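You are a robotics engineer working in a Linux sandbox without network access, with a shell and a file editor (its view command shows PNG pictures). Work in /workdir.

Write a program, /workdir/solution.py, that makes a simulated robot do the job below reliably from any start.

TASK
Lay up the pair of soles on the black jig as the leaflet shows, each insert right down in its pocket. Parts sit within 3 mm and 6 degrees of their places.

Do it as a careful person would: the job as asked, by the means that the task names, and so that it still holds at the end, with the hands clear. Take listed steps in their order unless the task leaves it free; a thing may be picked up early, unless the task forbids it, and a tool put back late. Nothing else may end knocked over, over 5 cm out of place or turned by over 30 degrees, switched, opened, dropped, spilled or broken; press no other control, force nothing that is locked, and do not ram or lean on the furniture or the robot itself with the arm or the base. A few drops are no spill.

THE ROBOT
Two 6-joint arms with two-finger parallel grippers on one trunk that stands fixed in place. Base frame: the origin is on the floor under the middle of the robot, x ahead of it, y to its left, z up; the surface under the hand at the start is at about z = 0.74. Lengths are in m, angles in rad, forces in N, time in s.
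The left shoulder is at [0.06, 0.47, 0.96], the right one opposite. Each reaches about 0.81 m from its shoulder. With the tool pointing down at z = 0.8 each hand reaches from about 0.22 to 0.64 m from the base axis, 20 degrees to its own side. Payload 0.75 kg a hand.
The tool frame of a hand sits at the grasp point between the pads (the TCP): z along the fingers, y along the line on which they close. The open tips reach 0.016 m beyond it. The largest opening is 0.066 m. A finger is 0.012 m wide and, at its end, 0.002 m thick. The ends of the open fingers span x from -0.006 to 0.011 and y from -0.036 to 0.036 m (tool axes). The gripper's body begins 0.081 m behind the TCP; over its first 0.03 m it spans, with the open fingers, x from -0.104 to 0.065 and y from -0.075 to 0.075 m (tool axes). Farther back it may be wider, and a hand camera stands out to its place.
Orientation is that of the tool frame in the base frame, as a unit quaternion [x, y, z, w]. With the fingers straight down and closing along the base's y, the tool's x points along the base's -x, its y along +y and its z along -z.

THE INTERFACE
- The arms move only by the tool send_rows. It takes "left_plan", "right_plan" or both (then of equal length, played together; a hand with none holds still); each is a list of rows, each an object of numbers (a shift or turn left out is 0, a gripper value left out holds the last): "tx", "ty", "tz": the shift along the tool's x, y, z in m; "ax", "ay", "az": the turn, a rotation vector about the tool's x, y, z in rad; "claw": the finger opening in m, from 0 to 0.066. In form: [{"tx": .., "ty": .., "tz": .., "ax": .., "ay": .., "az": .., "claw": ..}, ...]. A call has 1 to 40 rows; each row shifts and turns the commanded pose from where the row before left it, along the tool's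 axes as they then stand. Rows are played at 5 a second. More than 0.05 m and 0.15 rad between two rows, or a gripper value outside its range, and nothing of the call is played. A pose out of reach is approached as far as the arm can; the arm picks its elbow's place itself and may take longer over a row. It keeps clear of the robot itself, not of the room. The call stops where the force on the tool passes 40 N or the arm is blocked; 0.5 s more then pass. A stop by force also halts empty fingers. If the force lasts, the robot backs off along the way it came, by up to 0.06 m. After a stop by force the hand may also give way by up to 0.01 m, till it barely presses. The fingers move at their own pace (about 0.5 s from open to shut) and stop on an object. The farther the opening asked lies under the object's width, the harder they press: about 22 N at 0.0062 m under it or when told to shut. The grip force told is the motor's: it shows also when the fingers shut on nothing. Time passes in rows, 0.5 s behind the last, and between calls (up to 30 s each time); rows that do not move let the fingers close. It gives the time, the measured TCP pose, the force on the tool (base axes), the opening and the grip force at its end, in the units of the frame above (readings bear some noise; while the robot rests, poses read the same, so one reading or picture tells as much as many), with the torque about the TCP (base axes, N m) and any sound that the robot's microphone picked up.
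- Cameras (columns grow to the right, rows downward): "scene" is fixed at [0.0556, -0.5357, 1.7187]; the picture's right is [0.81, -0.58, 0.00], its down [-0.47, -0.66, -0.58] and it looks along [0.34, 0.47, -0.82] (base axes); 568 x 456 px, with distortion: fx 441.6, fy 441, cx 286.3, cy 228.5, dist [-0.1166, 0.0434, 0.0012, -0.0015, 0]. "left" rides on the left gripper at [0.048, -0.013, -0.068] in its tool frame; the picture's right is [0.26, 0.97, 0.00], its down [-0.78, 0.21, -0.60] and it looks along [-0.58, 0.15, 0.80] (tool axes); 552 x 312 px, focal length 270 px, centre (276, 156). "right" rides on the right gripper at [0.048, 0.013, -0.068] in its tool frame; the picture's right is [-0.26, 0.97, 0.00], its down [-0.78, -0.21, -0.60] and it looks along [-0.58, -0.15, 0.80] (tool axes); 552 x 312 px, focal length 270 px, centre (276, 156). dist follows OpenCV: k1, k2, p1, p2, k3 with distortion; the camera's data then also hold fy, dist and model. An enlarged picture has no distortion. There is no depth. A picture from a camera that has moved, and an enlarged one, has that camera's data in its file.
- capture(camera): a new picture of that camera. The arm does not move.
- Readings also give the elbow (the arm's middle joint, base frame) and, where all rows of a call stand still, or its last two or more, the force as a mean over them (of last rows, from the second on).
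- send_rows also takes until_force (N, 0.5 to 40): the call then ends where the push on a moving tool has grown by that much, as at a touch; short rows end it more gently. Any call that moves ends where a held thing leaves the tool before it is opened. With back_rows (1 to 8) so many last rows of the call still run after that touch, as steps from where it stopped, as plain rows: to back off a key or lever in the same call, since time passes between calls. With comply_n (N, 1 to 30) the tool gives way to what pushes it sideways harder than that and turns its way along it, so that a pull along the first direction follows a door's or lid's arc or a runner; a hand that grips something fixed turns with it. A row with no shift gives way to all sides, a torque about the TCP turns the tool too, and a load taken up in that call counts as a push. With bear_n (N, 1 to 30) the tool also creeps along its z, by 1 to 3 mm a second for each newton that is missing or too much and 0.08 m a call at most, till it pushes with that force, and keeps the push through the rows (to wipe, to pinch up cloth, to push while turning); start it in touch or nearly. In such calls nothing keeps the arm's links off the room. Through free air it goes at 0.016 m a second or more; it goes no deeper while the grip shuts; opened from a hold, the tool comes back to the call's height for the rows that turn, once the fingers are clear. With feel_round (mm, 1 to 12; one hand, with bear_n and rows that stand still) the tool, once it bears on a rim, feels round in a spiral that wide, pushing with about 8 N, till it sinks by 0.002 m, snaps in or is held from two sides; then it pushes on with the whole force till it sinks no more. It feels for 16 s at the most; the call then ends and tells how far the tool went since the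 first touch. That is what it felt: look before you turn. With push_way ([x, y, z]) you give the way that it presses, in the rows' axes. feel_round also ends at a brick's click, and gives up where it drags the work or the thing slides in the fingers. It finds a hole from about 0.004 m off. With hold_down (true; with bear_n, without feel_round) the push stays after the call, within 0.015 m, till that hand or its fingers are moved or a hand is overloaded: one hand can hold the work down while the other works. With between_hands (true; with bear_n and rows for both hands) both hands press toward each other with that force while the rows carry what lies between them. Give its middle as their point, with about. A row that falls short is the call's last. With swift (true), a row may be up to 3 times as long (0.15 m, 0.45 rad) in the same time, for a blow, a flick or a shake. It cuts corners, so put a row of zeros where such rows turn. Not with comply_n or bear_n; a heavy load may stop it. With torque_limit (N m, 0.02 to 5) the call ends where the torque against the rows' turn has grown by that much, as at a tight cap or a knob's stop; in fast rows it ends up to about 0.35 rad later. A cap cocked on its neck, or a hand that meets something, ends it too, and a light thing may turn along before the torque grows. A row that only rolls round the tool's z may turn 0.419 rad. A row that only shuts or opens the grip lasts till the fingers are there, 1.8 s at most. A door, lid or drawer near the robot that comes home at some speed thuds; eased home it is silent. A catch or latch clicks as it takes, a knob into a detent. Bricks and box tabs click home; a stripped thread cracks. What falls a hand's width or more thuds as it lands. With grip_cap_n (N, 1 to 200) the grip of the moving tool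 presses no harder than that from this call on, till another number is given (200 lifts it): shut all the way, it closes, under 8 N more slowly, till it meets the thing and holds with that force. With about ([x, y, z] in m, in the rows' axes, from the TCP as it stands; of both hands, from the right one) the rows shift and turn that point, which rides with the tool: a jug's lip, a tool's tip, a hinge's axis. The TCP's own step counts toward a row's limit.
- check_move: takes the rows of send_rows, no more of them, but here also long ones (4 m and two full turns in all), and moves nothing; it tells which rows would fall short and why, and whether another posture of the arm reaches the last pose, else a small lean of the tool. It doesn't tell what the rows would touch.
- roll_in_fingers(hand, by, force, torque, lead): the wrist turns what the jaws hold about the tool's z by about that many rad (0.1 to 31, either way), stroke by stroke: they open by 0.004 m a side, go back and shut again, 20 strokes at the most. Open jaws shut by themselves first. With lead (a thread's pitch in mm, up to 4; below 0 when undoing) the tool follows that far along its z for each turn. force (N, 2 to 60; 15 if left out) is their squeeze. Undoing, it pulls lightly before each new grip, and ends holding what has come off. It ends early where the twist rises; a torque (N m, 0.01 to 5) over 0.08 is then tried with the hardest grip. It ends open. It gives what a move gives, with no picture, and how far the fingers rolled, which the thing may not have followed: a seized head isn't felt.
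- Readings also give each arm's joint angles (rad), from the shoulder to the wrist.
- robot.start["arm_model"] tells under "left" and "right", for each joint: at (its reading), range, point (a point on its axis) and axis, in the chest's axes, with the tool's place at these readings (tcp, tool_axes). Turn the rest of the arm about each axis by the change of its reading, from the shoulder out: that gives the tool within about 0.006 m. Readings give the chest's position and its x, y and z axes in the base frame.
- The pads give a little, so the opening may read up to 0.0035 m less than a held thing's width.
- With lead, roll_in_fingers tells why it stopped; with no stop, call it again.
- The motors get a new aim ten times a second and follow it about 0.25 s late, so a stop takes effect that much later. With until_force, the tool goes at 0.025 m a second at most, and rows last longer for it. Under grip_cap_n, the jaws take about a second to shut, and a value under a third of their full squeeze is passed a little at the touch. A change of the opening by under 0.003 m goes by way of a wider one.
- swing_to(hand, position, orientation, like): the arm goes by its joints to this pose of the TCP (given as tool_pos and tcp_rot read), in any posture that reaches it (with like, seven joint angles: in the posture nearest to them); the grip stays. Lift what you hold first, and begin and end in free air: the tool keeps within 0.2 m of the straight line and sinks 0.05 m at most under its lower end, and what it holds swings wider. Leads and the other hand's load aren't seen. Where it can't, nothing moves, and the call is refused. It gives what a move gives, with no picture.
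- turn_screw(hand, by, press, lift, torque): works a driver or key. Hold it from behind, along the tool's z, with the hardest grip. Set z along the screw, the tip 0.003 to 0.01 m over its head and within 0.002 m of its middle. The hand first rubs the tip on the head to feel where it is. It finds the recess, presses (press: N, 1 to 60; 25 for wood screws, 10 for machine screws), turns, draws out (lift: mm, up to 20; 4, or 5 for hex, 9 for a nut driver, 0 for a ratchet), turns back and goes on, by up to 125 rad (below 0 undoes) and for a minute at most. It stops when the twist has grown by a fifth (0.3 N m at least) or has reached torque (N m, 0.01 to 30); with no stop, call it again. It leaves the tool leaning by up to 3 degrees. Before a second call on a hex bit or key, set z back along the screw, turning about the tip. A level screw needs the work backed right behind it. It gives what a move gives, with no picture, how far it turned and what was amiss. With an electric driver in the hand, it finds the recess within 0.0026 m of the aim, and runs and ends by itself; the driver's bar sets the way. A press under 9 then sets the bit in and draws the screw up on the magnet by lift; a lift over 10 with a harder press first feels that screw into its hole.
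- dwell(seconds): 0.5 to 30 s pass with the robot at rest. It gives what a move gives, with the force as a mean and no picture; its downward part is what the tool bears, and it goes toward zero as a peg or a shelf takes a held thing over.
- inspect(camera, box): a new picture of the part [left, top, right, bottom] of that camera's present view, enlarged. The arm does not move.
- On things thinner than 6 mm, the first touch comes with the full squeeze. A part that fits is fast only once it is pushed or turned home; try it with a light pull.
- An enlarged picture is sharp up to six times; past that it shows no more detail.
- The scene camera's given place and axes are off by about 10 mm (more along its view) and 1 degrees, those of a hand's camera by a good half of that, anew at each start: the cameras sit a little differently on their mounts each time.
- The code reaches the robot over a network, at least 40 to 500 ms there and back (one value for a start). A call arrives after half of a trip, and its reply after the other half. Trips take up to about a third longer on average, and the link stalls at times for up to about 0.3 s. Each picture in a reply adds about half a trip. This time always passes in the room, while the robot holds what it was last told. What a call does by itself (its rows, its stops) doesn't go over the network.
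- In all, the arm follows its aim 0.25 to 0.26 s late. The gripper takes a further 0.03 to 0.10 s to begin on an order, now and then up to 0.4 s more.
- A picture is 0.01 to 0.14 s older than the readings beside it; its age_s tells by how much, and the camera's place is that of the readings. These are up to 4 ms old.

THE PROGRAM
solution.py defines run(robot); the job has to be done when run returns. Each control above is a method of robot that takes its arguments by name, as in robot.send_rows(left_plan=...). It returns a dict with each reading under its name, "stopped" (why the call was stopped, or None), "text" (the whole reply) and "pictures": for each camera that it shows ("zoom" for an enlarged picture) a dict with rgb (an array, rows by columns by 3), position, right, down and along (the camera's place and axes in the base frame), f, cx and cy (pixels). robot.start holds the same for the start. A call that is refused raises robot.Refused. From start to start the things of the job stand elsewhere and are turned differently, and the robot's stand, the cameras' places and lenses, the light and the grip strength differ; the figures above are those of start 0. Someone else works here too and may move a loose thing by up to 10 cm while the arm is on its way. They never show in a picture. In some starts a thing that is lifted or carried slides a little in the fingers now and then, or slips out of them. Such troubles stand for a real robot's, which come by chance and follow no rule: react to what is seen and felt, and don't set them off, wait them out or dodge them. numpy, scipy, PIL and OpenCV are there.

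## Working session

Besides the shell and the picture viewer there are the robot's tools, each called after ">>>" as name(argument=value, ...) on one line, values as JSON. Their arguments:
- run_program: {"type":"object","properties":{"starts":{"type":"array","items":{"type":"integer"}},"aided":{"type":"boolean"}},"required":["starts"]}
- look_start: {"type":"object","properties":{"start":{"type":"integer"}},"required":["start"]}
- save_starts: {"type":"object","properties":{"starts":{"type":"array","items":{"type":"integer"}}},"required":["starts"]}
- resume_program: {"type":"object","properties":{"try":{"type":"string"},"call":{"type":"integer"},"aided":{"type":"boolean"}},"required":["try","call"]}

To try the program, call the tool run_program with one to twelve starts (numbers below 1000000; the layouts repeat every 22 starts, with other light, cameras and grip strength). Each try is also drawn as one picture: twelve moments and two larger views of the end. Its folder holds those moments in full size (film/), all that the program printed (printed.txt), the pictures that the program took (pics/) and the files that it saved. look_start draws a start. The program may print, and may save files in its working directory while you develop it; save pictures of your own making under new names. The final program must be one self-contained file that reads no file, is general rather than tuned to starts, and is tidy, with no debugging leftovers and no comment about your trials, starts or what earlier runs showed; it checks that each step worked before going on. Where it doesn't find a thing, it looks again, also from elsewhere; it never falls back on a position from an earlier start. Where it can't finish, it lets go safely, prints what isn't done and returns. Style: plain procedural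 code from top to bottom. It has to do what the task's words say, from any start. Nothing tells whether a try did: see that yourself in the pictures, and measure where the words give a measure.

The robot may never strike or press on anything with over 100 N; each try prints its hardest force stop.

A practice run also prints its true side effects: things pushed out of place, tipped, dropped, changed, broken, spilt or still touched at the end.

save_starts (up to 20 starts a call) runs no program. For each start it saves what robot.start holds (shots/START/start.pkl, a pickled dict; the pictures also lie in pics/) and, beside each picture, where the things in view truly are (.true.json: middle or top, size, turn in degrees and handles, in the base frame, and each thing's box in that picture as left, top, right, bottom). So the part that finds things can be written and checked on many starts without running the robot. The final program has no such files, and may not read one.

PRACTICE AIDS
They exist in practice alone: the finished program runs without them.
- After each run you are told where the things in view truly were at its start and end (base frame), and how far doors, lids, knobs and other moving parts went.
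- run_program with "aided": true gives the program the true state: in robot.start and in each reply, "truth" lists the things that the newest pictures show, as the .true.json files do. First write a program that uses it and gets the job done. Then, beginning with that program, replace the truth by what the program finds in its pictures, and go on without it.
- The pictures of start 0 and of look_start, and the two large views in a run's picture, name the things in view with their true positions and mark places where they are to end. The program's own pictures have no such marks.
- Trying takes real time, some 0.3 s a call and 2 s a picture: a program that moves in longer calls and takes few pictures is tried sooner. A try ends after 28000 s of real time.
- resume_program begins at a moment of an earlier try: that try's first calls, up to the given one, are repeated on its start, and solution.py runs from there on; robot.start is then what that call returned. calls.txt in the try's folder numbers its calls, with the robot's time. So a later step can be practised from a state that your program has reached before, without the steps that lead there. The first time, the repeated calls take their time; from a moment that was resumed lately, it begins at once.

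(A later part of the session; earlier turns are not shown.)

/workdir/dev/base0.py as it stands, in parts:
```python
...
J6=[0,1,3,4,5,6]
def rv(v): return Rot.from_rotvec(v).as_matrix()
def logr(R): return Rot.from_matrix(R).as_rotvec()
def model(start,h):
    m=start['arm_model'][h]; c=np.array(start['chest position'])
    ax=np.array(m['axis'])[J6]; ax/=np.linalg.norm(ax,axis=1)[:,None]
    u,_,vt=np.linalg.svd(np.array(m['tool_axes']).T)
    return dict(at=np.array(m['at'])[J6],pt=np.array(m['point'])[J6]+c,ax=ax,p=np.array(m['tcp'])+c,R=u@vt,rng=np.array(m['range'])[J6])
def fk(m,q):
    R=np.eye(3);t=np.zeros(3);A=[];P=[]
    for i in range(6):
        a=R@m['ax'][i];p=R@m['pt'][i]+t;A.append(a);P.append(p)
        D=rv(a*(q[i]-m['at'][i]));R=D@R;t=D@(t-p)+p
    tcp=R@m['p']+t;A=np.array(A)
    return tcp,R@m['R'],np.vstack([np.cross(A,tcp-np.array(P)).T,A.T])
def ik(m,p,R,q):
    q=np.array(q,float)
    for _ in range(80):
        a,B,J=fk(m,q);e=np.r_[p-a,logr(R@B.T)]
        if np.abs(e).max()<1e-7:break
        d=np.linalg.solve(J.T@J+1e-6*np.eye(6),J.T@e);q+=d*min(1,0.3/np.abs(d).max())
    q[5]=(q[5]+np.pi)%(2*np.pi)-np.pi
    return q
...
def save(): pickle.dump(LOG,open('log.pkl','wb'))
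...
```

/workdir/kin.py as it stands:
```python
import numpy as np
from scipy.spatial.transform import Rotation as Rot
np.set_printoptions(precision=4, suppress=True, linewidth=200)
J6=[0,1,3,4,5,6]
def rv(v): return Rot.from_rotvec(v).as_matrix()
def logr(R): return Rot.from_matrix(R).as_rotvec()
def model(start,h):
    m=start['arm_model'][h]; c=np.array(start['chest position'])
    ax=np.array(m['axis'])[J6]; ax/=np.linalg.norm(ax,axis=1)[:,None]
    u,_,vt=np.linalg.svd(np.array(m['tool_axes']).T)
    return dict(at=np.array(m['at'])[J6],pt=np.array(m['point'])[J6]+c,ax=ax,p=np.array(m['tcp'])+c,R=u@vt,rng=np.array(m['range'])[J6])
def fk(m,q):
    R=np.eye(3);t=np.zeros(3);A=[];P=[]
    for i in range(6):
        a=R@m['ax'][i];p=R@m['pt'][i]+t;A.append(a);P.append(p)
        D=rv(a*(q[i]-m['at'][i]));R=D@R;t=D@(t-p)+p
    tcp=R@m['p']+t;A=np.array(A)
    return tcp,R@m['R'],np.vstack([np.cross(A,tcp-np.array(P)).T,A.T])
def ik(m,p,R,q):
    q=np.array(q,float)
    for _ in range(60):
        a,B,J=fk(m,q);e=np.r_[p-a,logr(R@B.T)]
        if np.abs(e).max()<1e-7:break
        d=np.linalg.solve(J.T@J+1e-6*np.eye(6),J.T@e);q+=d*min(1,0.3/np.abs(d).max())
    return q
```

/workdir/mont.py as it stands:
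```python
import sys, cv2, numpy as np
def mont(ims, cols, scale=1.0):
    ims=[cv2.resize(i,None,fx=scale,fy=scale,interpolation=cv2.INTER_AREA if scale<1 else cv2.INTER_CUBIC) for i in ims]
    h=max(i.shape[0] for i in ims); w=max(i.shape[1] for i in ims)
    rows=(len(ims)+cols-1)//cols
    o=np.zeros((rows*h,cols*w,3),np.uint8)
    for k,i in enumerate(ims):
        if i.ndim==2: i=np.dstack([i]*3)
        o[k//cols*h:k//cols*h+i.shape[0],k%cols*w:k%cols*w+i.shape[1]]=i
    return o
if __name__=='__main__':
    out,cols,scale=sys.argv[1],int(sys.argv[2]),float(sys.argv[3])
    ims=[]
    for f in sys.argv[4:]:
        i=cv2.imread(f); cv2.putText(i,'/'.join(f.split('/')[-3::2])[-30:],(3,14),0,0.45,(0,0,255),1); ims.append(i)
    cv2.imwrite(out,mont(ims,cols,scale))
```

```bash
cd /workdir; for d in $(ls -d runs/* | tail -4); do echo $d; cat $d/printed.txt | cut -c1-100 | head -5; ls $d/pics/*.png | wc -l; ls -l --time-style=full-iso $d/solution.py $d/log.pkl; done ; python3 mont.py tmp/a.png 6 0.5 $(ls runs/006_start0/pics/*left.png)
```

```text
runs/006_start0
right goto [ 0.3  -0.55  1.  ] err [ 1.8  1.  -2.7] q [-0.3213 -0.3278  2.1112 -0.0002  1.359  -0.32
left goto [0.3  0.45 1.  ] err [ 2.1 -1.5 -0.5] q [ 0.0828 -0.3696  2.1462  0.0001  1.3658  0.082 ] 
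left goto [0.35 0.45 0.98] err [ 1.1 -2.   0.4] q [ 0.0891 -0.4043  2.2845 -0.0391  0.9134 -2.2347] 
right goto [ 0.35 -0.45  0.98] err [ 0.8  2.6 -1.3] q [ 0.0909 -0.4042  2.2847 -0.0398  0.9133 -2.23
56
-rw-r--r-- 1 agent agent 30012764 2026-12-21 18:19:16.847748992 +0000 runs/006_start0/log.pkl
-rw-r--r-- 1 agent agent     4776 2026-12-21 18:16:35.170506167 +0000 runs/006_start0/solution.py
runs/006_start4
right goto [ 0.3  -0.55  1.  ] err [ 0.6  2.7 -2.7] q [-0.3223 -0.3277  2.1119 -0.0003  1.3584 -0.32
left goto [0.3  0.45 1.  ] err [ 0.9 -2.3 -1.9] q [ 0.0838 -0.3692  2.1465  0.0001  1.3651  0.083 ] 
left goto [0.35 0.45 0.98] err [ 0.  -1.8 -2.6] q [ 0.0911 -0.4036  2.2845 -0.0402  0.9128 -2.2321] 
right goto [ 0.35 -0.45  0.98] err [ 3.6 -1.2 -0.8] q [ 0.0894 -0.4046  2.2858 -0.0394  0.9126 -2.23
56
-rw-r--r-- 1 agent agent 30012977 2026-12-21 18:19:38.215749728 +0000 runs/006_start4/log.pkl
-rw-r--r-- 1 agent agent     4776 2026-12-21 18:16:34.748979374 +0000 runs/006_start4/solution.py
runs/006_start6
right goto [ 0.3  -0.55  1.  ] err [ 1.3  1.  -2. ] q [-0.322  -0.3272  2.1117 -0.0003  1.3579 -0.32
left goto [0.3  0.45 1.  ] err [ 1.5 -1.3 -1.4] q [ 0.0833 -0.3688  2.1467  0.0001  1.3646  0.0825] 
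left goto [0.35 0.45 0.98] err [ 1.4 -2.9 -2.8] q [ 0.091  -0.4035  2.285  -0.0401  0.9123 -2.2323] 
right goto [ 0.35 -0.45  0.98] err [ 2.1  1.2 -0.4] q [ 0.0902 -0.4036  2.2851 -0.0398  0.9123 -2.23
56
-rw-r--r-- 1 agent agent 30004033 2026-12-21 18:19:21.979749169 +0000 runs/006_start6/log.pkl
-rw-r--r-- 1 agent agent     4776 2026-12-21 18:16:34.250504449 +0000 runs/006_start6/solution.py
runs/006_start7
right goto [ 0.3  -0.55  1.  ] err [ 2.3  0.7 -0.5] q [-0.3206 -0.3272  2.1112 -0.0003  1.3583 -0.32
left goto [0.3  0.45 1.  ] err [ 1.7 -0.1 -1.4] q [ 0.0822 -0.3684  2.1459  0.0002  1.3648  0.0813] 
left goto [0.35 0.45 0.98] err [-0.1 -1.6 -3. ] q [ 0.0893 -0.4031  2.2843 -0.0393  0.9125 -2.2344] 
right goto [ 0.35 -0.45  0.98] err [1.1 1.4 0.7] q [ 0.0912 -0.4033  2.2844 -0.04    0.9126 -2.2322]
56
-rw-r--r-- 1 agent agent 29987774 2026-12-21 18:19:35.863749647 +0000 runs/006_start7/log.pkl
-rw-r--r-- 1 agent agent     4776 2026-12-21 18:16:34.501231270 +0000 runs/006_start7/solution.py
```

View /workdir/tmp/a.png

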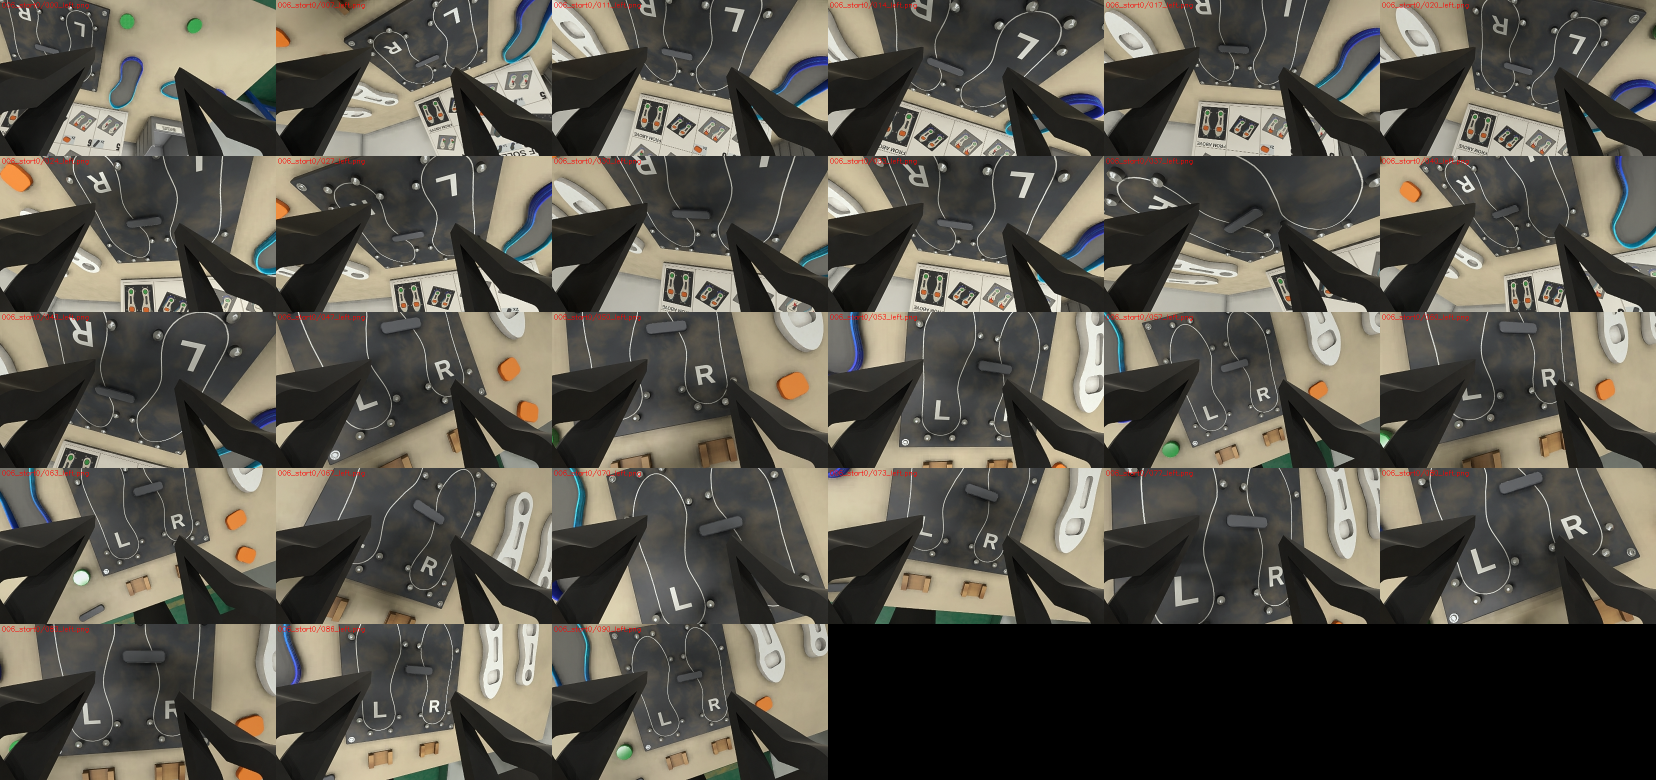

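```bash
cd /workdir; cat > vis0.py <<'EOF'
import numpy as np, cv2, pickle
from kin import *
def camof(p):
    R=np.array([p['right'],p['down'],p['along']],float).T;u,_,vt=np.linalg.svd(R)
    return dict(R=u@vt,t=np.array(p['position'],float),f=p['f'],fy=p.get('fy',p['f']),cx=p['cx'],cy=p['cy'],dist=np.array(p.get('dist',[0]*5),float),rgb=p['rgb'])
def proj(c,P):
    X=(np.asarray(P)-c['t'])@c['R'];x=X[...,0]/X[...,2];y=X[...,1]/X[...,2]
    k1,k2,p1,p2,k3=c['dist'];r=x*x+y*y;g=1+k1*r+k2*r*r+k3*r**3
    return np.stack([c['f']*(x*g+2*p1*x*y+p2*(r+2*x*x))+c['cx'],c['fy']*(y*g+p1*(r+2*y*y)+2*p2*x*y)+c['cy']],-1)
def back(c,uv,z):
    K=np.array([[c['f'],0,c['cx']],[0,c['fy'],c['cy']],[0,0,1.]])
    n=cv2.undistortPoints(np.array(uv,float).reshape(-1,1,2),K,c['dist']).reshape(-1,2)
    d=np.c_[n,np.ones(len(n))]@c['R'].T
    return c['t']+d*((z-c['t'][2])/d[:,2])[:,None]
def ortho(c,x0,x1,y0,y1,z,s):
    xs=x1-(np.arange(int(round((x1-x0)/s)))+0.)*s;ys=y1-(np.arange(int(round((y1-y0)/s)))+0.)*s
    X,Y=np.meshgrid(xs,ys,indexing='ij');uv=proj(c,np.stack([X,Y,np.full_like(X,z)],-1)).astype(np.float32)
    return cv2.remap(c['rgb'],uv[...,0],uv[...,1],cv2.INTER_CUBIC)
def wr(n,im): cv2.imwrite('/workdir/tmp/'+n+'.png',im[...,::-1] if im.ndim==3 else im)
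EOF
python3 - <<'EOF'
from vis0 import *
from mont import mont
ims=[]
for s in (0,4,6,7):
    L=pickle.load(open(f'runs/006_start{s}/log.pkl','rb'))
    c=camof(L[3][2]['pictures']['scene'])
    ims.append(ortho(c,0.15,0.85,-0.65,0.6,0.745,0.0015))
wr('a',mont(ims,2))
L=pickle.load(open('runs/004_start0/log.pkl','rb'))
c=camof(L[4][2]['pictures']['zoom']);print({k:v for k,v in c.items() if k!='rgb'})
wr('b',ortho(c,0.30,0.66,-0.22,0.12,0.752,0.0004))
EOF
```

```text
{'R': array([[ 0.8135, -0.4749,  0.3356],
       [-0.5815, -0.6644,  0.4695],
       [ 0.    , -0.5771, -0.8167]]), 't': array([ 0.0556, -0.5357,  1.7187]), 'f': 1583.6, 'fy': 1583.6, 'cx': 188.3, 'cy': 157.5, 'dist': array([0., 0., 0., 0., 0.])}
```

View /workdir/tmp/a.png

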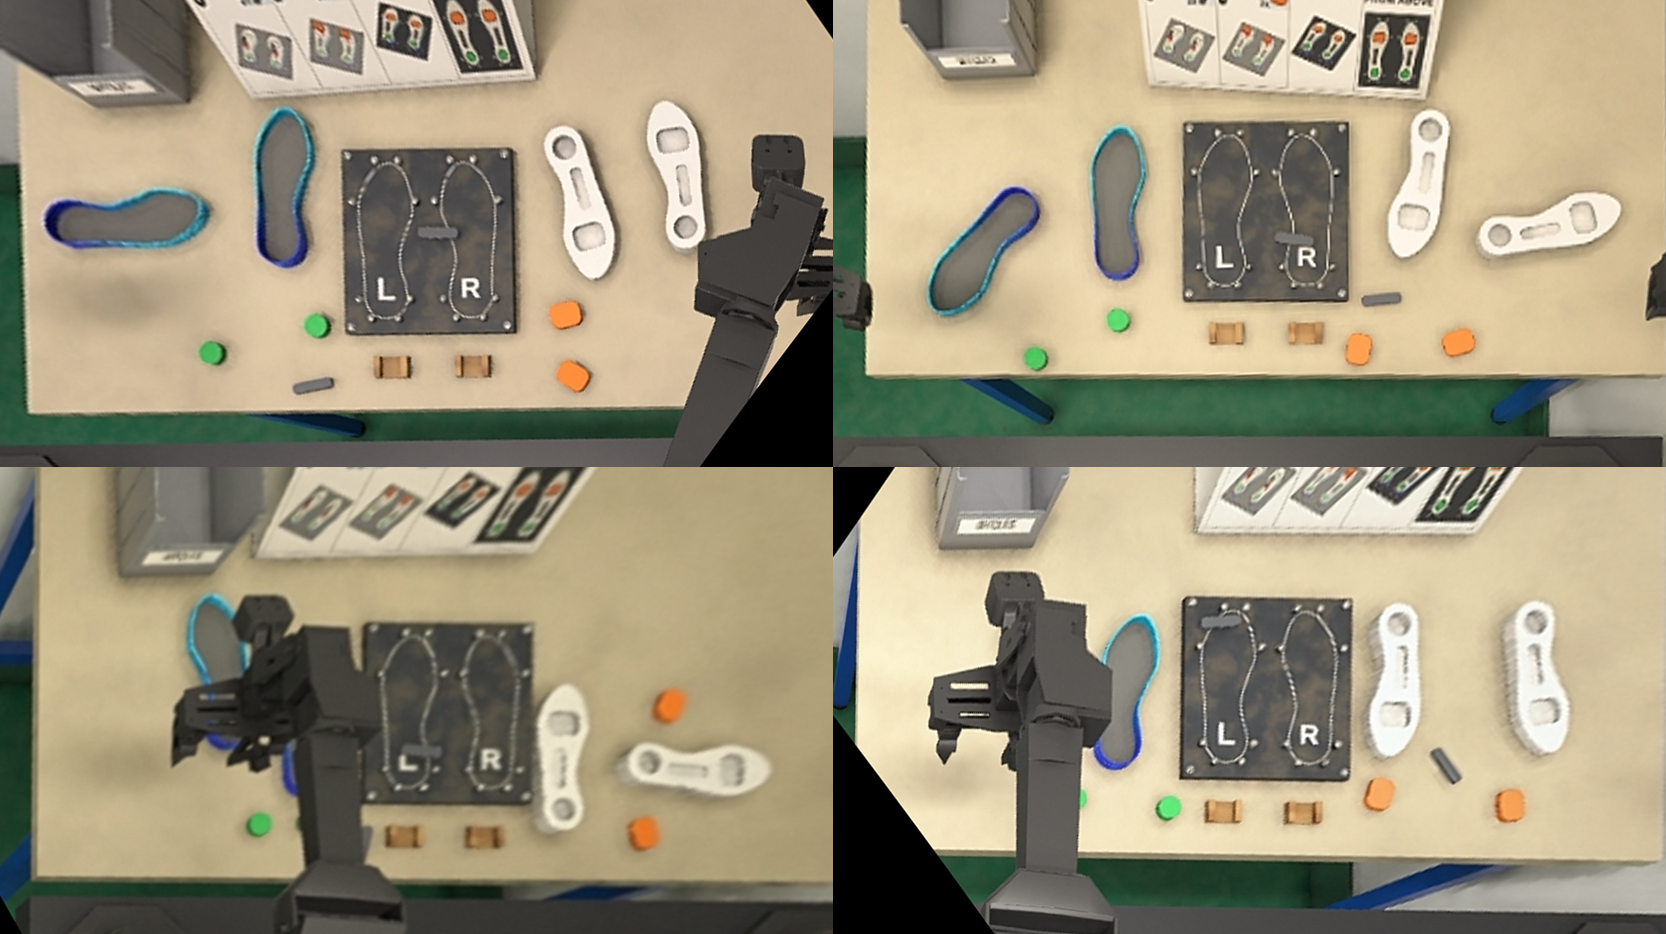

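View /workdir/tmp/b.png

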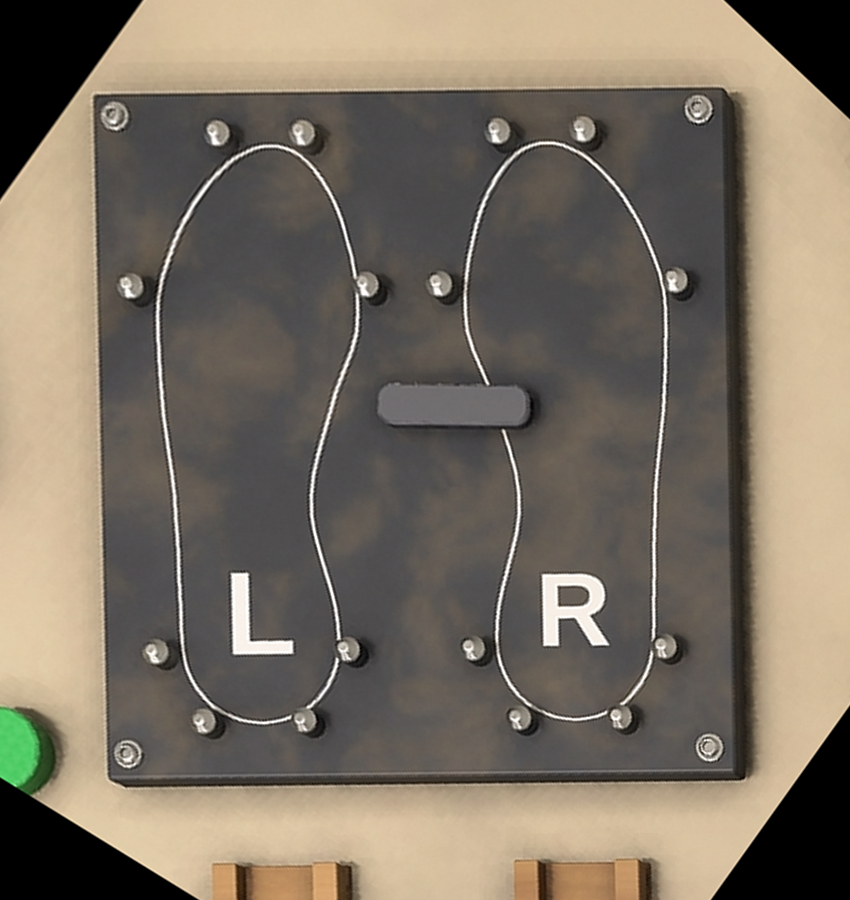

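```bash
cd /workdir; cat > jigfit.py <<'EOF'
from vis0 import *
from scipy import ndimage as ndi, interpolate as si
from scipy.optimize import least_squares
import re,json
def resample(P,n):
    P=np.vstack([P,P[:1]]);s=np.r_[0,np.cumsum(np.linalg.norm(np.diff(P,axis=0),axis=1))]
    return si.CubicSpline(s,P,bc_type='periodic')(np.arange(n)*s[-1]/n)
def tang(P):
    T=np.roll(P,-1,0)-np.roll(P,1,0);return T/np.linalg.norm(T,axis=1)[:,None]
def samp(g,uv): return ndi.map_coordinates(g,[uv[...,1],uv[...,0]],order=1,mode='nearest')
def ridge_search(c,P,T,rng,g,sig=1.3):
    uv=proj(c,P);d=proj(c,P+T*1e-4)-uv;n=np.c_[-d[:,1],d[:,0]];n/=np.linalg.norm(n,axis=1)[:,None]
    k=np.arange(-rng-5,rng+5.01,0.5)
    pr=samp(g,uv[:,None]+k[None,:,None]*n[:,None])
    sm=ndi.gaussian_filter1d(pr,sig*2,axis=1)
    r=sm[:,10:-10]-np.maximum(sm[:,:-20],sm[:,20:]);k=k[10:-10];sm=sm[:,10:-10]
    i=np.clip(np.argmax(r*(1-0.3*(k/rng)**2),1),3,len(k)-4);a=np.arange(len(i));st=r[a,i]
    i=i+np.argmax(np.stack([sm[a,i+j] for j in range(-2,3)],1),1)-2
    den=sm[a,i-1]-2*sm[a,i]+sm[a,i+1];off=k[i]+0.5*np.clip(0.5*(sm[a,i-1]-sm[a,i+1])/np.minimum(den,-1e-6),-1,1)
    h,w=g.shape;ok=(st>15)&(uv[:,0]>4)&(uv[:,0]<w-5)&(uv[:,1]>4)&(uv[:,1]<h-5)&(((P-c['t'])@c['R'])[:,2]>0.02)
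    return uv+n*off[:,None],n,ok
def moved(c,x): return dict(c,R=c['R']@rv(x[3:]),t=c['t']+x[:3])
def track(c,P,T,ranges=(14,8,5,3,3)):
    g=c['rgb'].min(2).astype(np.float32)
    for rng in ranges:
        m,n,ok=ridge_search(c,P,T,rng,g)
        if ok.sum()<20:return c,ok,m,n,9
        f=lambda x:np.r_[((proj(moved(c,x),P[ok])-m[ok])*n[ok]).sum(1),x[:3]*100,x[3:]*20]
        s=least_squares(f,np.zeros(6),loss='cauchy',f_scale=rng/6,x_scale=[1e-3]*3+[5e-3]*3);c=moved(c,s.x)
    e=((proj(c,P)-m)*n).sum(1);ok&=np.abs(e)<1.0
    return c,ok,m,n,np.sqrt(np.mean(e[ok]**2))
def coarse(c,P):
    g=c['rgb'].min(2).astype(np.float32)
    r=cv2.morphologyEx(g,cv2.MORPH_TOPHAT,np.ones((7,7)));bg=cv2.morphologyEx(g,cv2.MORPH_OPEN,np.ones((7,7)))
    r=((r>25)&(bg<110)).astype(np.uint8);D=np.exp(-ndi.distance_transform_edt(1-r)**2/18).astype(np.float32)
    best=[]
    for a in np.radians(np.arange(-6,6.1,2)):
        uv=proj(moved(c,np.array([0,0,0,0,0,a])),P[::2])
        for sc in(0.92,1,1.08):
            u=np.round((uv-[276,156])*sc+[276,156]).astype(int)+50;k=(u[:,0]>=0)&(u[:,0]<652)&(u[:,1]>=0)&(u[:,1]<412)
            Dp=np.pad(D,100);acc=sum(Dp[y:y+101,x:x+101] for x,y in u[k])
            j=np.unravel_index(np.argmax(acc),acc.shape);best.append((acc[j],a,sc,j[1]-50,j[0]-50))
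    out=[]
    for s,a,sc,dx,dy in sorted(best)[::-1][:3]:
        c2=moved(c,np.array([0,0,0,0,0,a]));dist=np.linalg.norm(P.mean(0)-c['t'])
        c2=moved(c2,np.r_[c2['R'][:,2]*dist*(1-1/sc),dy/300,-dx/300,0]);out.append(c2)
    return out
def both(O,cx,cy=-0.05):
    A=np.c_[O[:,0]+cx,cy+O[:,1],np.full(len(O),0.752)];B=np.c_[O[:,0]+cx,cy-O[:,1],np.full(len(O),0.752)]
    return np.vstack([A,B]),np.vstack([tang(A),tang(B)])
EOF
python3 - <<'EOF'
from jigfit import *
im=cv2.imread('tmp/b.png').min(2)
m=(im>150).astype(np.uint8);lab,n=ndi.label(1-m);f=ndi.binary_fill_holes(lab==lab[400,250]).astype(np.uint8)
f=cv2.morphologyEx(f,cv2.MORPH_CLOSE,cv2.getStructuringElement(2,(41,41)));f=cv2.dilate(f,cv2.getStructuringElement(2,(5,5)))
C=max(cv2.findContours(f,0,1)[0],key=len)[:,0].astype(float)
H=cv2.getPerspectiveTransform(np.float32([[116,117],[698,110],[707,747],[127,753]]),np.float32([[.127,.116],[.127,-.116],[-.127,-.116],[-.127,.116]]))
O=resample(ndi.gaussian_filter1d(cv2.perspectiveTransform(C[None],H)[0],6,axis=0,mode='wrap')[::10],120)
print(O.min(0),O.max(0));np.save('tmp/O0.npy',O)
res={}
for s,cx in((0,.48),(4,.53),(6,.48),(7,.53)):
    L=pickle.load(open(f'runs/006_start{s}/log.pkl','rb'));P,T=both(O,cx)
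    for i,l in enumerate(L):
        if l[0]=='capture' and l[1]['camera']!='scene':
            h=l[1]['camera'];c0=camof(l[2]['pictures'][h])
            o=max([track(c,P,T) for c in coarse(c0,P)],key=lambda o:o[1].sum())
            res[s,i]=dict(h=h,c0=c0,c=o[0],n=o[1].sum(),rms=o[4],r=L[i-1][2],qc=l[3][h],cx=cx)
    print(s,[(int(v['n']),round(float(v['rms']),2)) for k,v in res.items() if k[0]==s])
pickle.dump(res,open('tmp/res.pkl','wb'))
EOF
```

```text
[-0.1857 -0.151 ] [0.1516 0.1678]
0 [(18, 0.41), (17, 9.0), (18, 9.0), (28, 0.43), (29, 0.4), (24, 0.52), (18, 9.0), (18, 9.0), (15, 9.0), (22, 0.4), (21, 0.36), (18, 9.0), (19, 9.0), (18, 9.0), (14, 0.48), (23, 0.55), (19, 9.0), (36, 0.53), (14, 0.56), (11, 0.19), (37, 0.52), (19, 9.0), (19, 9.0), (19, 9.0), (26, 0.46), (24, 0.45), (26, 0.49), (21, 0.43), (19, 0.42), (20, 0.41), (25, 0.37), (19, 0.51), (25, 0.56), (19, 0.37), (23, 0.44), (22, 0.57), (17, 0.49), (18, 9.0), (19, 9.0), (38, 0.48), (22, 0.37), (17, 0.45), (20, 0.39), (18, 9.0), (16, 9.0), (41, 0.48), (17, 0.47), (17, 0.43), (19, 9.0), (16, 0.41), (33, 0.47), (17, 0.35)]
4 [(21, 0.35), (24, 0.47), (39, 0.27), (21, 0.32), (28, 0.45), (21, 0.19), (31, 0.5), (30, 0.39), (17, 0.28), (44, 0.46), (44, 0.4), (42, 0.33), (10, 9.0), (11, 9.0), (19, 9.0), (18, 9.0), (19, 9.0), (19, 9.0), (17, 9.0), (17, 9.0), (19, 0.43), (25, 0.38), (15, 9.0), (18, 9.0), (17, 0.4), (27, 0.49), (76, 0.47), (31, 0.56), (22, 0.46), (21, 0.49), (128, 0.45), (27, 0.51), (32, 0.49), (16, 0.25), (25, 0.48), (26, 0.49), (25, 0.47), (14, 0.33), (16, 9.0), (18, 0.47), (31, 0.4), (19, 9.0), (38, 0.42), (41, 0.49), (19, 9.0), (18, 0.53), (55, 0.39), (19, 0.35), (13, 0.4), (20, 0.43), (46, 0.46), (19, 0.44)]
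6 [(21, 0.43), (16, 0.46), (17, 0.37), (16, 0.38), (15, 0.32), (17, 0.47), (18, 0.43), (17, 0.43), (18, 0.42), (19, 0.46), (20, 0.46), (15, 0.35), (24, 0.46), (19, 9.0), (20, 0.51), (15, 0.47), (24, 0.51), (17, 9.0), (15, 0.5), (18, 9.0), (26, 0.46), (19, 9.0), (19, 9.0), (30, 0.48), (25, 0.48), (19, 0.32), (25, 0.43), (23, 0.47), (18, 0.48), (20, 0.56), (27, 0.4), (18, 0.44), (22, 0.47), (18, 0.33), (21, 0.48), (22, 0.49), (16, 0.48), (18, 9.0), (28, 0.57), (42, 0.41), (28, 0.49), (18, 0.47), (23, 0.48), (23, 0.44), (21, 0.46), (37, 0.39), (65, 0.55), (34, 0.5), (17, 9.0), (25, 0.5), (20, 0.46), (19, 0.41)]
7 [(25, 0.45), (19, 0.44), (19, 9.0), (20, 0.43), (19, 9.0), (24, 0.48), (19, 9.0), (18, 9.0), (19, 9.0), (20, 0.42), (16, 0.37), (18, 9.0), (18, 9.0), (18, 9.0), (48, 0.41), (13, 0.44), (15, 0.45), (19, 9.0), (18, 0.39), (36, 0.52), (43, 0.51), (19, 9.0), (19, 9.0), (19, 9.0), (28, 0.44), (18, 0.54), (36, 0.36), (37, 0.44), (26, 0.52), (28, 0.47), (39, 0.48), (22, 0.42), (26, 0.51), (16, 9.0), (26, 0.46), (40, 0.47), (18, 0.53), (19, 9.0), (16, 9.0), (39, 0.44), (19, 0.47), (18, 9.0), (19, 9.0), (19, 9.0), (26, 0.43), (30, 0.45), (16, 9.0), (28, 0.39), (17, 9.0), (19, 9.0), (39, 0.48), (18, 0.51)]
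```

```bash
cd /workdir; cat > jig1.py <<'EOF'
from jigfit import *
im=cv2.imread('tmp/b.png').min(2)
m=cv2.dilate((im>110).astype(np.uint8),np.ones((3,3)));lab,n=ndi.label(1-m);f=ndi.binary_fill_holes(lab==lab[400,250]).astype(np.uint8)
f=cv2.morphologyEx(f,cv2.MORPH_CLOSE,cv2.getStructuringElement(2,(41,41)));f=cv2.dilate(f,cv2.getStructuringElement(2,(7,7)))
C=max(cv2.findContours(f,0,1)[0],key=len)[:,0].astype(float)
H=cv2.getPerspectiveTransform(np.float32([[116,117],[698,110],[707,747],[127,753]]),np.float32([[.127,.116],[.127,-.116],[-.127,-.116],[-.127,.116]]))
O=resample(ndi.gaussian_filter1d(cv2.perspectiveTransform(C[None],H)[0],6,axis=0,mode='wrap')[::10],120)
print(O.min(0),O.max(0));np.save('tmp/O0.npy',O)
assert O.max()<0.125
res={}
for s,cx in((0,.48),(4,.53),(6,.48),(7,.53)):
    L=pickle.load(open(f'runs/006_start{s}/log.pkl','rb'));P,T=both(O,cx)
    for i,l in enumerate(L):
        if l[0]=='capture' and l[1]['camera']!='scene':
            h=l[1]['camera'];c0=camof(l[2]['pictures'][h])
            o=max([track(c,P,T) for c in coarse(c0,P)],key=lambda o:o[1].sum())
            res[s,i]=dict(h=h,c0=c0,c=o[0],n=o[1].sum(),rms=o[4],r=L[i-1][2],qc=l[3][h],cx=cx)
    v=[v for k,v in res.items() if k[0]==s]
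    print(s,[int(x['n']) for x in v],np.median([x['rms'] for x in v]))
pickle.dump(res,open('tmp/res.pkl','wb'))
EOF
python3 jig1.py
```

```text
[-0.115   0.0202] [0.1145 0.1007]
0 [187, 159, 159, 162, 187, 160, 174, 151, 155, 135, 164, 155, 107, 107, 151, 173, 104, 146, 139, 143, 122, 107, 117, 112, 165, 193, 139, 149, 137, 177, 179, 160, 187, 152, 166, 173, 146, 92, 74, 131, 142, 158, 199, 167, 92, 123, 167, 159, 111, 149, 149, 193] 0.29486672226440735
4 [182, 186, 179, 181, 177, 162, 179, 159, 181, 110, 169, 170, 62, 73, 112, 170, 67, 101, 97, 124, 85, 87, 83, 84, 132, 184, 161, 184, 187, 210, 186, 199, 192, 200, 197, 183, 205, 148, 54, 114, 137, 141, 172, 151, 74, 121, 139, 145, 101, 124, 142, 178] 0.2871661151982274
6 [175, 162, 146, 154, 178, 155, 160, 143, 147, 126, 155, 143, 118, 107, 146, 156, 120, 131, 142, 145, 128, 127, 124, 104, 157, 172, 148, 159, 149, 176, 186, 162, 180, 155, 169, 176, 154, 103, 79, 141, 151, 146, 198, 185, 114, 135, 165, 169, 116, 151, 165, 202] 0.2609861467224006
7 [196, 188, 167, 192, 183, 186, 155, 177, 169, 144, 186, 165, 88, 93, 131, 156, 93, 107, 133, 137, 103, 115, 102, 95, 140, 162, 178, 179, 182, 192, 192, 190, 175, 181, 187, 180, 185, 137, 68, 126, 136, 134, 169, 147, 96, 136, 141, 169, 111, 130, 154, 176] 0.28848890151916395
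```

```bash
cd /workdir; sed -i "s/cx=p\['cx'\],cy=p\['cy'\]/cx=p['cx']-.5,cy=p['cy']-.5/" vis0.py; cat > jig2.py <<'EOF'
from jigfit import *
import scipy.sparse as sp, scipy.sparse.linalg as spl
res=pickle.load(open('tmp/res.pkl','rb'));O=np.load('tmp/O0.npy');N=len(O)
for v in res.values(): v['c']=dict(v['c'],cx=275.5,cy=155.5);v['c0']=dict(v['c0'],cx=275.5,cy=155.5)
for it in range(4):
    A=np.zeros((N+1,N+1));b=np.zeros(N+1);t=tang(O);nn=np.c_[-t[:,1],t[:,0]];rm=[]
    for v in res.values():
        P,T=both(O,v['cx']);c,ok,m,n,r=track(v['c'],P,T,(3,));v['c']=c;rm.append(r)
        e=lambda c,P:((proj(c,P)-m)*n).sum(1)[ok]
        e0=e(c,P);Jc=np.stack([(e(moved(c,1e-6*d),P)-e0)/1e-6 for d in np.eye(6)],1)
        jo=(e(c,both(O+1e-6*nn,v['cx'])[0])-e0)/1e-6;Jo=np.zeros((ok.sum(),N+1));Jo[np.arange(ok.sum()),np.nonzero(ok)[0]%N]=jo
        Jo[:,N]=(e(dict(c,f=c['f']+1e-3,fy=c['f']+1e-3),P)-e0)/1e-3
        Q=np.eye(len(e0))-Jc@np.linalg.pinv(Jc);A+=Jo.T@Q@Jo;b-=Jo.T@Q@e0
    print('f step',np.linalg.solve(A+np.diag([1e5]*N+[0]),b)[N])
    d=np.linalg.solve(A[:N,:N]+1e5*np.eye(N),b[:N]);O=O+d[:,None]*nn;print(it,np.mean(rm),np.abs(d).max(),O.min(0),O.max(0))
np.save('tmp/O1.npy',O);pickle.dump(res,open('tmp/res1.pkl','wb'))
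for (s,i),v in list(res.items())[:26:2]:
    print(s,i,v['h'],(v['c']['t']-v['c0']['t'])*1000,np.degrees(logr(v['c']['R']@v['c0']['R'].T)))
EOF
python3 jig2.py
cat > cal1.py <<'EOF'
from jigfit import *
res=pickle.load(open('tmp/res1.pkl','rb'))
for s in (0,4,6,7):
  st=pickle.load(open(f'shots/{s}/start.pkl','rb'))
  for h in('left','right'):
    m=model(st,h);V=[v for k,v in res.items() if k[0]==s and v['h']==h]
    D=[]
    for v in V:
        r=v['r'];p=np.array(r[h+'_tool_pos']);R=Rot.from_quat(r[h+'_tcp_rot']).as_matrix()
        D.append((p,R,R.T@(v['c0']['t']-p),R.T@v['c0']['R']))
    mt=np.mean([d[2] for d in D],0);mR=Rot.from_matrix([d[3] for d in D]).mean().as_matrix()
    print(s,h,'mount',mt,np.std([d[2] for d in D],0)*1000,logr(mR))
    for v in V:
        R=v['c0']['R']@mR.T;p=v['c0']['t']-R@mt;q=ik(m,p,R,np.array(v['r'][h+'_joint angles'])[J6])
        v['q']=q;v['mt']=mt;v['mR']=mR
        R=v['c']['R']@mR.T;p=v['c']['t']-R@mt;v['qt']=ik(m,p,R,q)
    print('  q-reading',np.mean([v['q']-np.array(v['r'][h+'_joint angles'])[J6] for v in V],0)*1000,np.std([v['q']-np.array(v['r'][h+'_joint angles'])[J6] for v in V],0)*1000)
    print('  true-q',np.mean([v['qt']-v['q'] for v in V],0)*1000,np.std([v['qt']-v['q'] for v in V],0)*1000)
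pickle.dump(res,open('tmp/res2.pkl','wb'))
EOF
python3 cal1.py
```

```text
f step -0.05196109845551826
0 0.279018289763423 0.0015230114090979934 [-0.114   0.0206] [0.1135 0.1009]
f step -0.0024760177427764814
1 0.11896509238988748 0.0008699850436943442 [-0.114   0.0206] [0.1134 0.1009]
f step -0.048668003093023805
2 0.08978680957461371 0.0001629351171724643 [-0.114   0.0207] [0.1134 0.1009]
f step -0.048263403931732535
3 0.08231586094554423 0.00043557072998909216 [-0.114   0.0211] [0.1134 0.1009]
0 6 left [-22.6573  -6.7636   2.2368] [-3.1425 -1.6152  0.9553]
0 12 left [-20.1631 -11.0368   5.7399] [-2.7636 -1.739   1.5049]
0 18 left [-18.9757 -10.19     6.469 ] [-2.3233 -1.7975  2.0714]
0 24 left [-19.9558  -7.8901   4.4896] [-2.7608 -1.8521  1.6495]
0 30 left [-20.3582  -8.9951   4.9037] [-2.7126 -1.6732  1.56  ]
0 36 left [-16.1292  -3.6771   5.2209] [-1.1799 -2.3572  2.7726]
0 42 left [-13.9895  -6.5783  12.8686] [-3.3838  0.401  -0.6299]
0 48 left [-7.9098 -5.508  14.5519] [-2.9991 -2.1714  0.5555]
0 54 left [-12.7787  -5.9017  12.2414] [-3.4319  0.1671 -0.435 ]
0 60 left [-11.2313  -4.3471  11.0222] [-3.4386 -1.6211  0.1063]
0 66 left [-7.2017 -5.3664 12.1848] [-2.6188 -2.2373  0.928 ]
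0 72 left [-15.7854  -9.3956  12.3543] [-3.7312  0.1324 -0.7197]
0 78 left [-6.1475 -2.9588 16.3317] [-2.7959 -2.0146  1.3664]
0 left mount [ 0.0474 -0.0127 -0.0681] [0.935  0.6868 0.4426] [-0.5443 -0.4186  1.2639]
  q-reading [-0.0474 -4.9053  9.4496 -0.4191 -4.1394  1.1539] [0.7758 2.0964 3.8431 2.9301 2.6203 2.6245]
  true-q [ 29.5539 -44.3298  56.3969 -25.9264 -56.6933  72.7623] [ 8.6961 20.7151 47.2949  6.2316 27.8625 14.0628]
0 right mount [ 0.0476  0.0126 -0.0681] [0.6504 0.5137 0.39  ] [-0.4482 -0.5819  1.7589]
  q-reading [-1.0949  1.6087 -4.2168  1.2506  2.2613 -2.0939] [0.4815 2.0374 4.2613 1.9673 2.993  1.6798]
  true-q [-18.0874   1.4     -5.1633  40.3259  26.3558 -24.3818] [ 4.6342 22.1021 45.6151  8.3514 18.6849  8.3007]
4 left mount [ 0.0474 -0.0126 -0.0681] [1.1598 0.7085 0.632 ] [-0.5446 -0.4189  1.2634]
  q-reading [ 0.4887 -4.2949  9.339  -1.7016 -4.5984  2.8213] [0.6315 2.1045 4.0722 5.5241 2.8446 3.7414]
  true-q [  47.2876    1.306    20.6454  -89.93    -76.0956 -107.7367] [ 5.2292 12.0751 23.7579 11.9901 14.5033 15.2117]
4 right mount [ 0.0476  0.0126 -0.0679] [1.0021 0.5749 0.2456] [-0.4484 -0.5824  1.7588]
  q-reading [-1.3148  1.3156 -2.9821  0.2859  2.3355 -1.8436] [0.9619 2.3553 4.2148 2.814  3.0461 2.0934]
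  true-q [-13.3443  16.1643 -16.5783  16.4906  33.3002 -25.9122] [14.6017 15.7549 29.5531 14.1049 15.5422 22.6635]
6 left mount [ 0.0472 -0.0124 -0.0679] [0.7711 1.1178 0.5139] [-0.5442 -0.4187  1.2632]
  q-reading [ 2.0926  3.0117 -4.4063 -0.4476  2.5676  1.476 ] [0.987  1.8375 4.0243 2.5859 3.2963 2.3304]
  true-q [-7.8957 -9.7229 -4.4635  7.0075 38.4759 -5.2795] [ 2.4059  7.2673 14.7733  7.7907  9.779   4.6201]
6 right mount [ 0.0475  0.0126 -0.0682] [0.5625 0.8043 0.3826] [-0.4487 -0.5819  1.7588]
  q-reading [ 0.4978  2.3415 -3.9908  1.7722  1.4962 -0.7375] [0.9376 1.9325 4.0486 3.6812 3.394  2.9251]
  true-q [ -4.5835 -28.8469  51.5725  35.8825 -58.87     8.4692] [ 9.8094 18.2401 36.1747 19.9762 30.1535 22.7049]
7 left mount [ 0.0473 -0.0124 -0.0675] [0.7223 1.1847 0.5242] [-0.5448 -0.419   1.2632]
  q-reading [ 0.4044  4.0797 -8.5862  1.8475  5.2451 -1.0725] [1.0081 2.9591 5.4331 3.1883 3.4796 2.2315]
  true-q [ 19.0877 -23.0956  19.6244 -40.2365   6.1299  51.7825] [ 9.6809 13.3284 29.7053  3.6479 17.2381 13.0307]
7 right mount [ 0.0476  0.0126 -0.0683] [0.5056 0.821  0.4258] [-0.4486 -0.5826  1.7593]
  q-reading [ 0.9541  2.6594 -5.0525  1.1735  2.6599 -0.074 ] [0.9121 2.4391 4.7238 3.0077 3.3483 2.7215]
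  true-q [  8.348    6.5685 -11.6046 -33.8637  18.1062   7.9884] [ 7.9176 11.5969 23.8669  4.7794  8.1765  9.4308]
```

```bash
cd /workdir; cat > cal2.py <<'EOF'
from jigfit import *
import sys
res=pickle.load(open('tmp/res2.pkl','rb'))
def frames(m,q):
    R=np.eye(3);t=np.zeros(3);A=[];P=[]
    for i in range(6):
        a=R@m['ax'][i];p=R@m['pt'][i]+t;A.append(a);P.append(p)
        D=rv(a*(q[i]-m['at'][i]));R=D@R;t=D@(t-p)+p
    return np.array(A),np.array(P),R@m['p']+t,R@m['R']
def grav(m,q):
    A,P,p,R=frames(m,q)
    M=[(1,0.79,P[1]+0.68*(P[2]-P[1])),(2,0.32,P[2]+0.35*(P[4]-P[2])),(3,0.41,P[2]+0.84*(P[4]-P[2])),(4,0.115,p-0.153*R[:,2]),(5,0.41,p-0.08*R[:,2]),(5,0.42,p+R@[-0.034,0,-0.105])]
    return np.array([sum(A[i]@np.cross(c-P[i],[0,0,-9.81*w]) for j,w,c in M if j>=i) for i in range(6)])
if __name__=='__main__':
 for s in (0,4,6,7):
  st=pickle.load(open(f'shots/{s}/start.pkl','rb'))
  for h in('left','right'):
    m=model(st,h);V=[v for k,v in res.items() if k[0]==s and v['h']==h]
    for k,v in enumerate(V): v['g']=grav(m,v['q']);v['dir']=np.sign(v['q']-V[k-1]['q'])
    out=[]
    for use in ([0,1],[0,1,2],[0,1,2,3],[0,1,2,3,4],[0,1,2,3,4,5],[0,1,2,3,4,5,6]):
        def f(x):
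            X=np.zeros((7,6));X[use]=x.reshape(-1,6);e=[]
            for v in V:
                p,R,_=fk(m,v['q']+X[0]+X[2]*v['g']+X[3]*np.tanh(v['g']/0.03)+X[4]*v['dir']+X[6]*(v['q']-V[0]['q']))
                Rc=R@v['mR']@rv(X[1,3:]);pc=p+R@(v['mt']+X[1,:3])
                B=rv(X[5,3:]);Rc=B@Rc;pc=B@(pc-[.5,0,.75])+[.5,0,.75]+X[5,:3]
                e.append(np.r_[(pc-v['c']['t'])*1000,logr(Rc@v['c']['R'].T)*200])
            return np.r_[np.ravel(e),x*10]
        r=least_squares(f,np.zeros(len(use)*6),loss='soft_l1',max_nfev=8);e=r.fun[:len(V)*6].reshape(-1,6)
        print(s,h,use,'pos',np.sqrt((e[:,:3]**2).mean(0)).round(1),'deg',np.degrees(np.sqrt((e[:,3:]**2).mean(0))/200).round(2))
        if len(use)==5: keep=r.x.reshape(-1,6)*1000
    print(keep.round(1))
EOF
python3 cal2.py
```

```text
0 left [0, 1] pos [5.4 4.3 2. ] deg [0.61 1.6  0.87]
0 left [0, 1, 2] pos [15.5  5.4  4.3] deg [1.82 1.15 1.54]
0 left [0, 1, 2, 3] pos [15.6  5.4  4.3] deg [1.85 1.17 1.54]
0 left [0, 1, 2, 3, 4] pos [15.6  5.4  4.3] deg [1.85 1.17 1.54]
0 left [0, 1, 2, 3, 4, 5] pos [14.   4.6  4.3] deg [1.86 1.15 1.52]
0 left [0, 1, 2, 3, 4, 5, 6] pos [14.   4.6  4.3] deg [1.84 1.15 1.51]
[[ 1.3 -0.1 -0.4  0.2 -0.6  0.3]
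 [ 0.1  0.3  0.1 -0.1  0.3 -0.2]
 [-0.  -1.2 -1.6  0.  -0.1 -0. ]
 [ 0.  -0.1 -0.4  0.2 -0.6  0. ]
 [ 0.1  0.2  0.  -0.  -0.1  0.1]]
0 right [0, 1] pos [1.2 1.1 1.8] deg [0.52 1.45 0.53]
0 right [0, 1, 2] pos [3.4 1.6 1.7] deg [0.46 1.88 0.57]
0 right [0, 1, 2, 3] pos [3.4 1.6 1.6] deg [0.47 1.78 0.56]
0 right [0, 1, 2, 3, 4] pos [3.4 1.6 1.5] deg [0.49 1.76 0.54]
0 right [0, 1, 2, 3, 4, 5] pos [3.4 4.5 1.1] deg [0.46 1.57 0.54]
0 right [0, 1, 2, 3, 4, 5, 6] pos [3.4 4.6 1.2] deg [0.49 1.51 0.5 ]
[[-10.    0.1   1.    4.1   1.4   0.3]
 [ -9.1   2.7   0.7  -0.8   0.7   0.7]
 [  0.   -1.3   3.4   0.4   0.1  -0. ]
 [  0.    0.1   1.    2.6   0.9  -0.5]
 [ -1.   -0.5  -1.8   0.    0.4  -0.4]]
4 left [0, 1] pos [2.6 2.1 2.8] deg [0.51 2.5  2.91]
4 left [0, 1, 2] pos [1.2 2.5 1.5] deg [0.51 1.13 0.59]
4 left [0, 1, 2, 3] pos [2.5 7.5 1.2] deg [0.48 1.06 0.52]
4 left [0, 1, 2, 3, 4] pos [5.2 2.6 2.7] deg [0.6  1.79 3.03]
4 left [0, 1, 2, 3, 4, 5] pos [3.7 7.3 2.1] deg [0.65 1.53 4.34]
4 left [0, 1, 2, 3, 4, 5, 6] pos [4.  6.7 2. ] deg [0.54 1.39 3.24]
[[ 40.9  -0.   -1.6 -44.1 -10.3 -41. ]
 [ -5.3   7.3  -0.1   1.  -21.6  34.6]
 [  0.    2.6  -7.5  -7.8  -2.8  -0.1]
 [ -0.   -0.   -1.6 -33.1 -10.5  -2.1]
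 [ -2.3   1.   -1.7  -3.1   1.2   5.4]]
4 right [0, 1] pos [1.5 1.1 4.3] deg [0.13 0.64 0.3 ]
4 right [0, 1, 2] pos [5.7 5.7 1.7] deg [0.76 1.08 0.48]
4 right [0, 1, 2, 3] pos [5.8 5.7 1.7] deg [0.74 1.06 0.47]
4 right [0, 1, 2, 3, 4] pos [5.8 5.7 1.7] deg [0.74 1.07 0.47]
4 right [0, 1, 2, 3, 4, 5] pos [5.2 5.5 1.7] deg [0.69 0.99 0.47]
4 right [0, 1, 2, 3, 4, 5, 6] pos [5.2 5.5 1.7] deg [0.68 0.99 0.47]
[[-0.7  0.1  0.3 -0.1  0.7 -0.1]
 [ 1.2  2.3 -0.4 -0.   0.2 -0.1]
 [ 0.   0.9  1.3 -0.   0.1  0. ]
 [ 0.   0.1  0.3 -0.1  0.6  0. ]
 [-0.2  0.1  0.3  0.  -0.  -0. ]]
6 left [0, 1] pos [0.8 0.7 1. ] deg [0.34 0.68 0.24]
6 left [0, 1, 2] pos [1.9 5.  1.4] deg [1.24 1.28 0.74]
6 left [0, 1, 2, 3] pos [2.  5.1 1.2] deg [1.27 1.29 0.74]
6 left [0, 1, 2, 3, 4] pos [2.  5.  1.3] deg [1.24 1.28 0.73]
6 left [0, 1, 2, 3, 4, 5] pos [1.7 4.6 1.3] deg [1.38 1.34 0.76]
6 left [0, 1, 2, 3, 4, 5, 6] pos [1.6 4.  1.3] deg [1.21 1.24 0.73]
[[-1.1 -0.1  0.3 -0.   0.6  0.1]
 [ 0.7 -0.3 -0.8  0.1  0.  -0.2]
 [-0.  -1.2  1.1  0.   0.1 -0. ]
 [-0.  -0.1  0.3  0.   0.6 -0. ]
 [ 0.1  0.2 -0.  -0.   0.1 -0. ]]
6 right [0, 1] pos [1.2 2.5 1. ] deg [0.57 0.23 0.11]
6 right [0, 1, 2] pos [1.4 1.8 2. ] deg [1.81 0.54 0.37]
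6 right [0, 1, 2, 3] pos [1.1 1.9 1.8] deg [1.1  0.29 0.36]
6 right [0, 1, 2, 3, 4] pos [1.  1.8 1.9] deg [1.1  0.26 0.36]
6 right [0, 1, 2, 3, 4, 5] pos [2.2 2.7 1.2] deg [1.13 0.55 0.49]
6 right [0, 1, 2, 3, 4, 5, 6] pos [2.2 2.8 1.1] deg [0.96 0.54 0.63]
[[  0.2  -3.    2.   14.9 -13.9   7.9]
 [ -1.3   5.1   3.8   1.  -10.9   1.4]
 [  0.   -2.1   5.9   2.4  -2.7  -0.1]
 [  0.   -3.    2.   10.3 -10.5  -0.8]
 [  1.5   0.8  -1.2  -1.4   1.6  -0.8]]
7 left [0, 1] pos [1.1 0.8 1.6] deg [0.43 1.26 1.28]
7 left [0, 1, 2] pos [8.1 2.5 3.4] deg [0.95 1.18 1.43]
7 left [0, 1, 2, 3] pos [8.2 2.5 3.4] deg [0.95 1.17 1.43]
7 left [0, 1, 2, 3, 4] pos [8.2 2.5 3.4] deg [0.94 1.18 1.43]
7 left [0, 1, 2, 3, 4, 5] pos [7.4 2.4 3.4] deg [0.95 1.14 1.39]
7 left [0, 1, 2, 3, 4, 5, 6] pos [7.4 2.4 3.5] deg [0.95 1.14 1.38]
[[ 0.8 -0.2  0.  -0.4  0.2  0.3]
 [ 1.  -1.2 -0.9  0.1  0.2 -0.2]
 [-0.  -1.1  0.1 -0.1  0.1  0. ]
 [ 0.  -0.2  0.  -0.3  0.2  0. ]
 [ 0.2  0.1  0.  -0.1 -0.   0.1]]
7 right [0, 1] pos [0.7 0.6 0.9] deg [1.08 0.65 0.28]
7 right [0, 1, 2] pos [1.5 0.7 0.9] deg [1.12 0.64 0.26]
7 right [0, 1, 2, 3] pos [2.2 1.  0.9] deg [0.95 0.57 0.28]
7 right [0, 1, 2, 3, 4] pos [2.6 1.4 0.9] deg [0.95 0.6  0.3 ]
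7 right [0, 1, 2, 3, 4, 5] pos [2.3 1.1 0.9] deg [0.41 0.45 0.22]
7 right [0, 1, 2, 3, 4, 5, 6] pos [3.  1.6 1.2] deg [0.42 0.38 0.23]
[[  4.7   0.3  -0.2 -10.2   2.1  -1. ]
 [  7.9   3.5  -0.6   2.4   0.5  -1. ]
 [ -0.    0.4  -0.2  -1.3   0.4   0. ]
 [  0.    0.3  -0.2  -6.6   1.5   0.1]
 [  0.5   0.6   0.7  -0.2  -0.5   0.7]]
```

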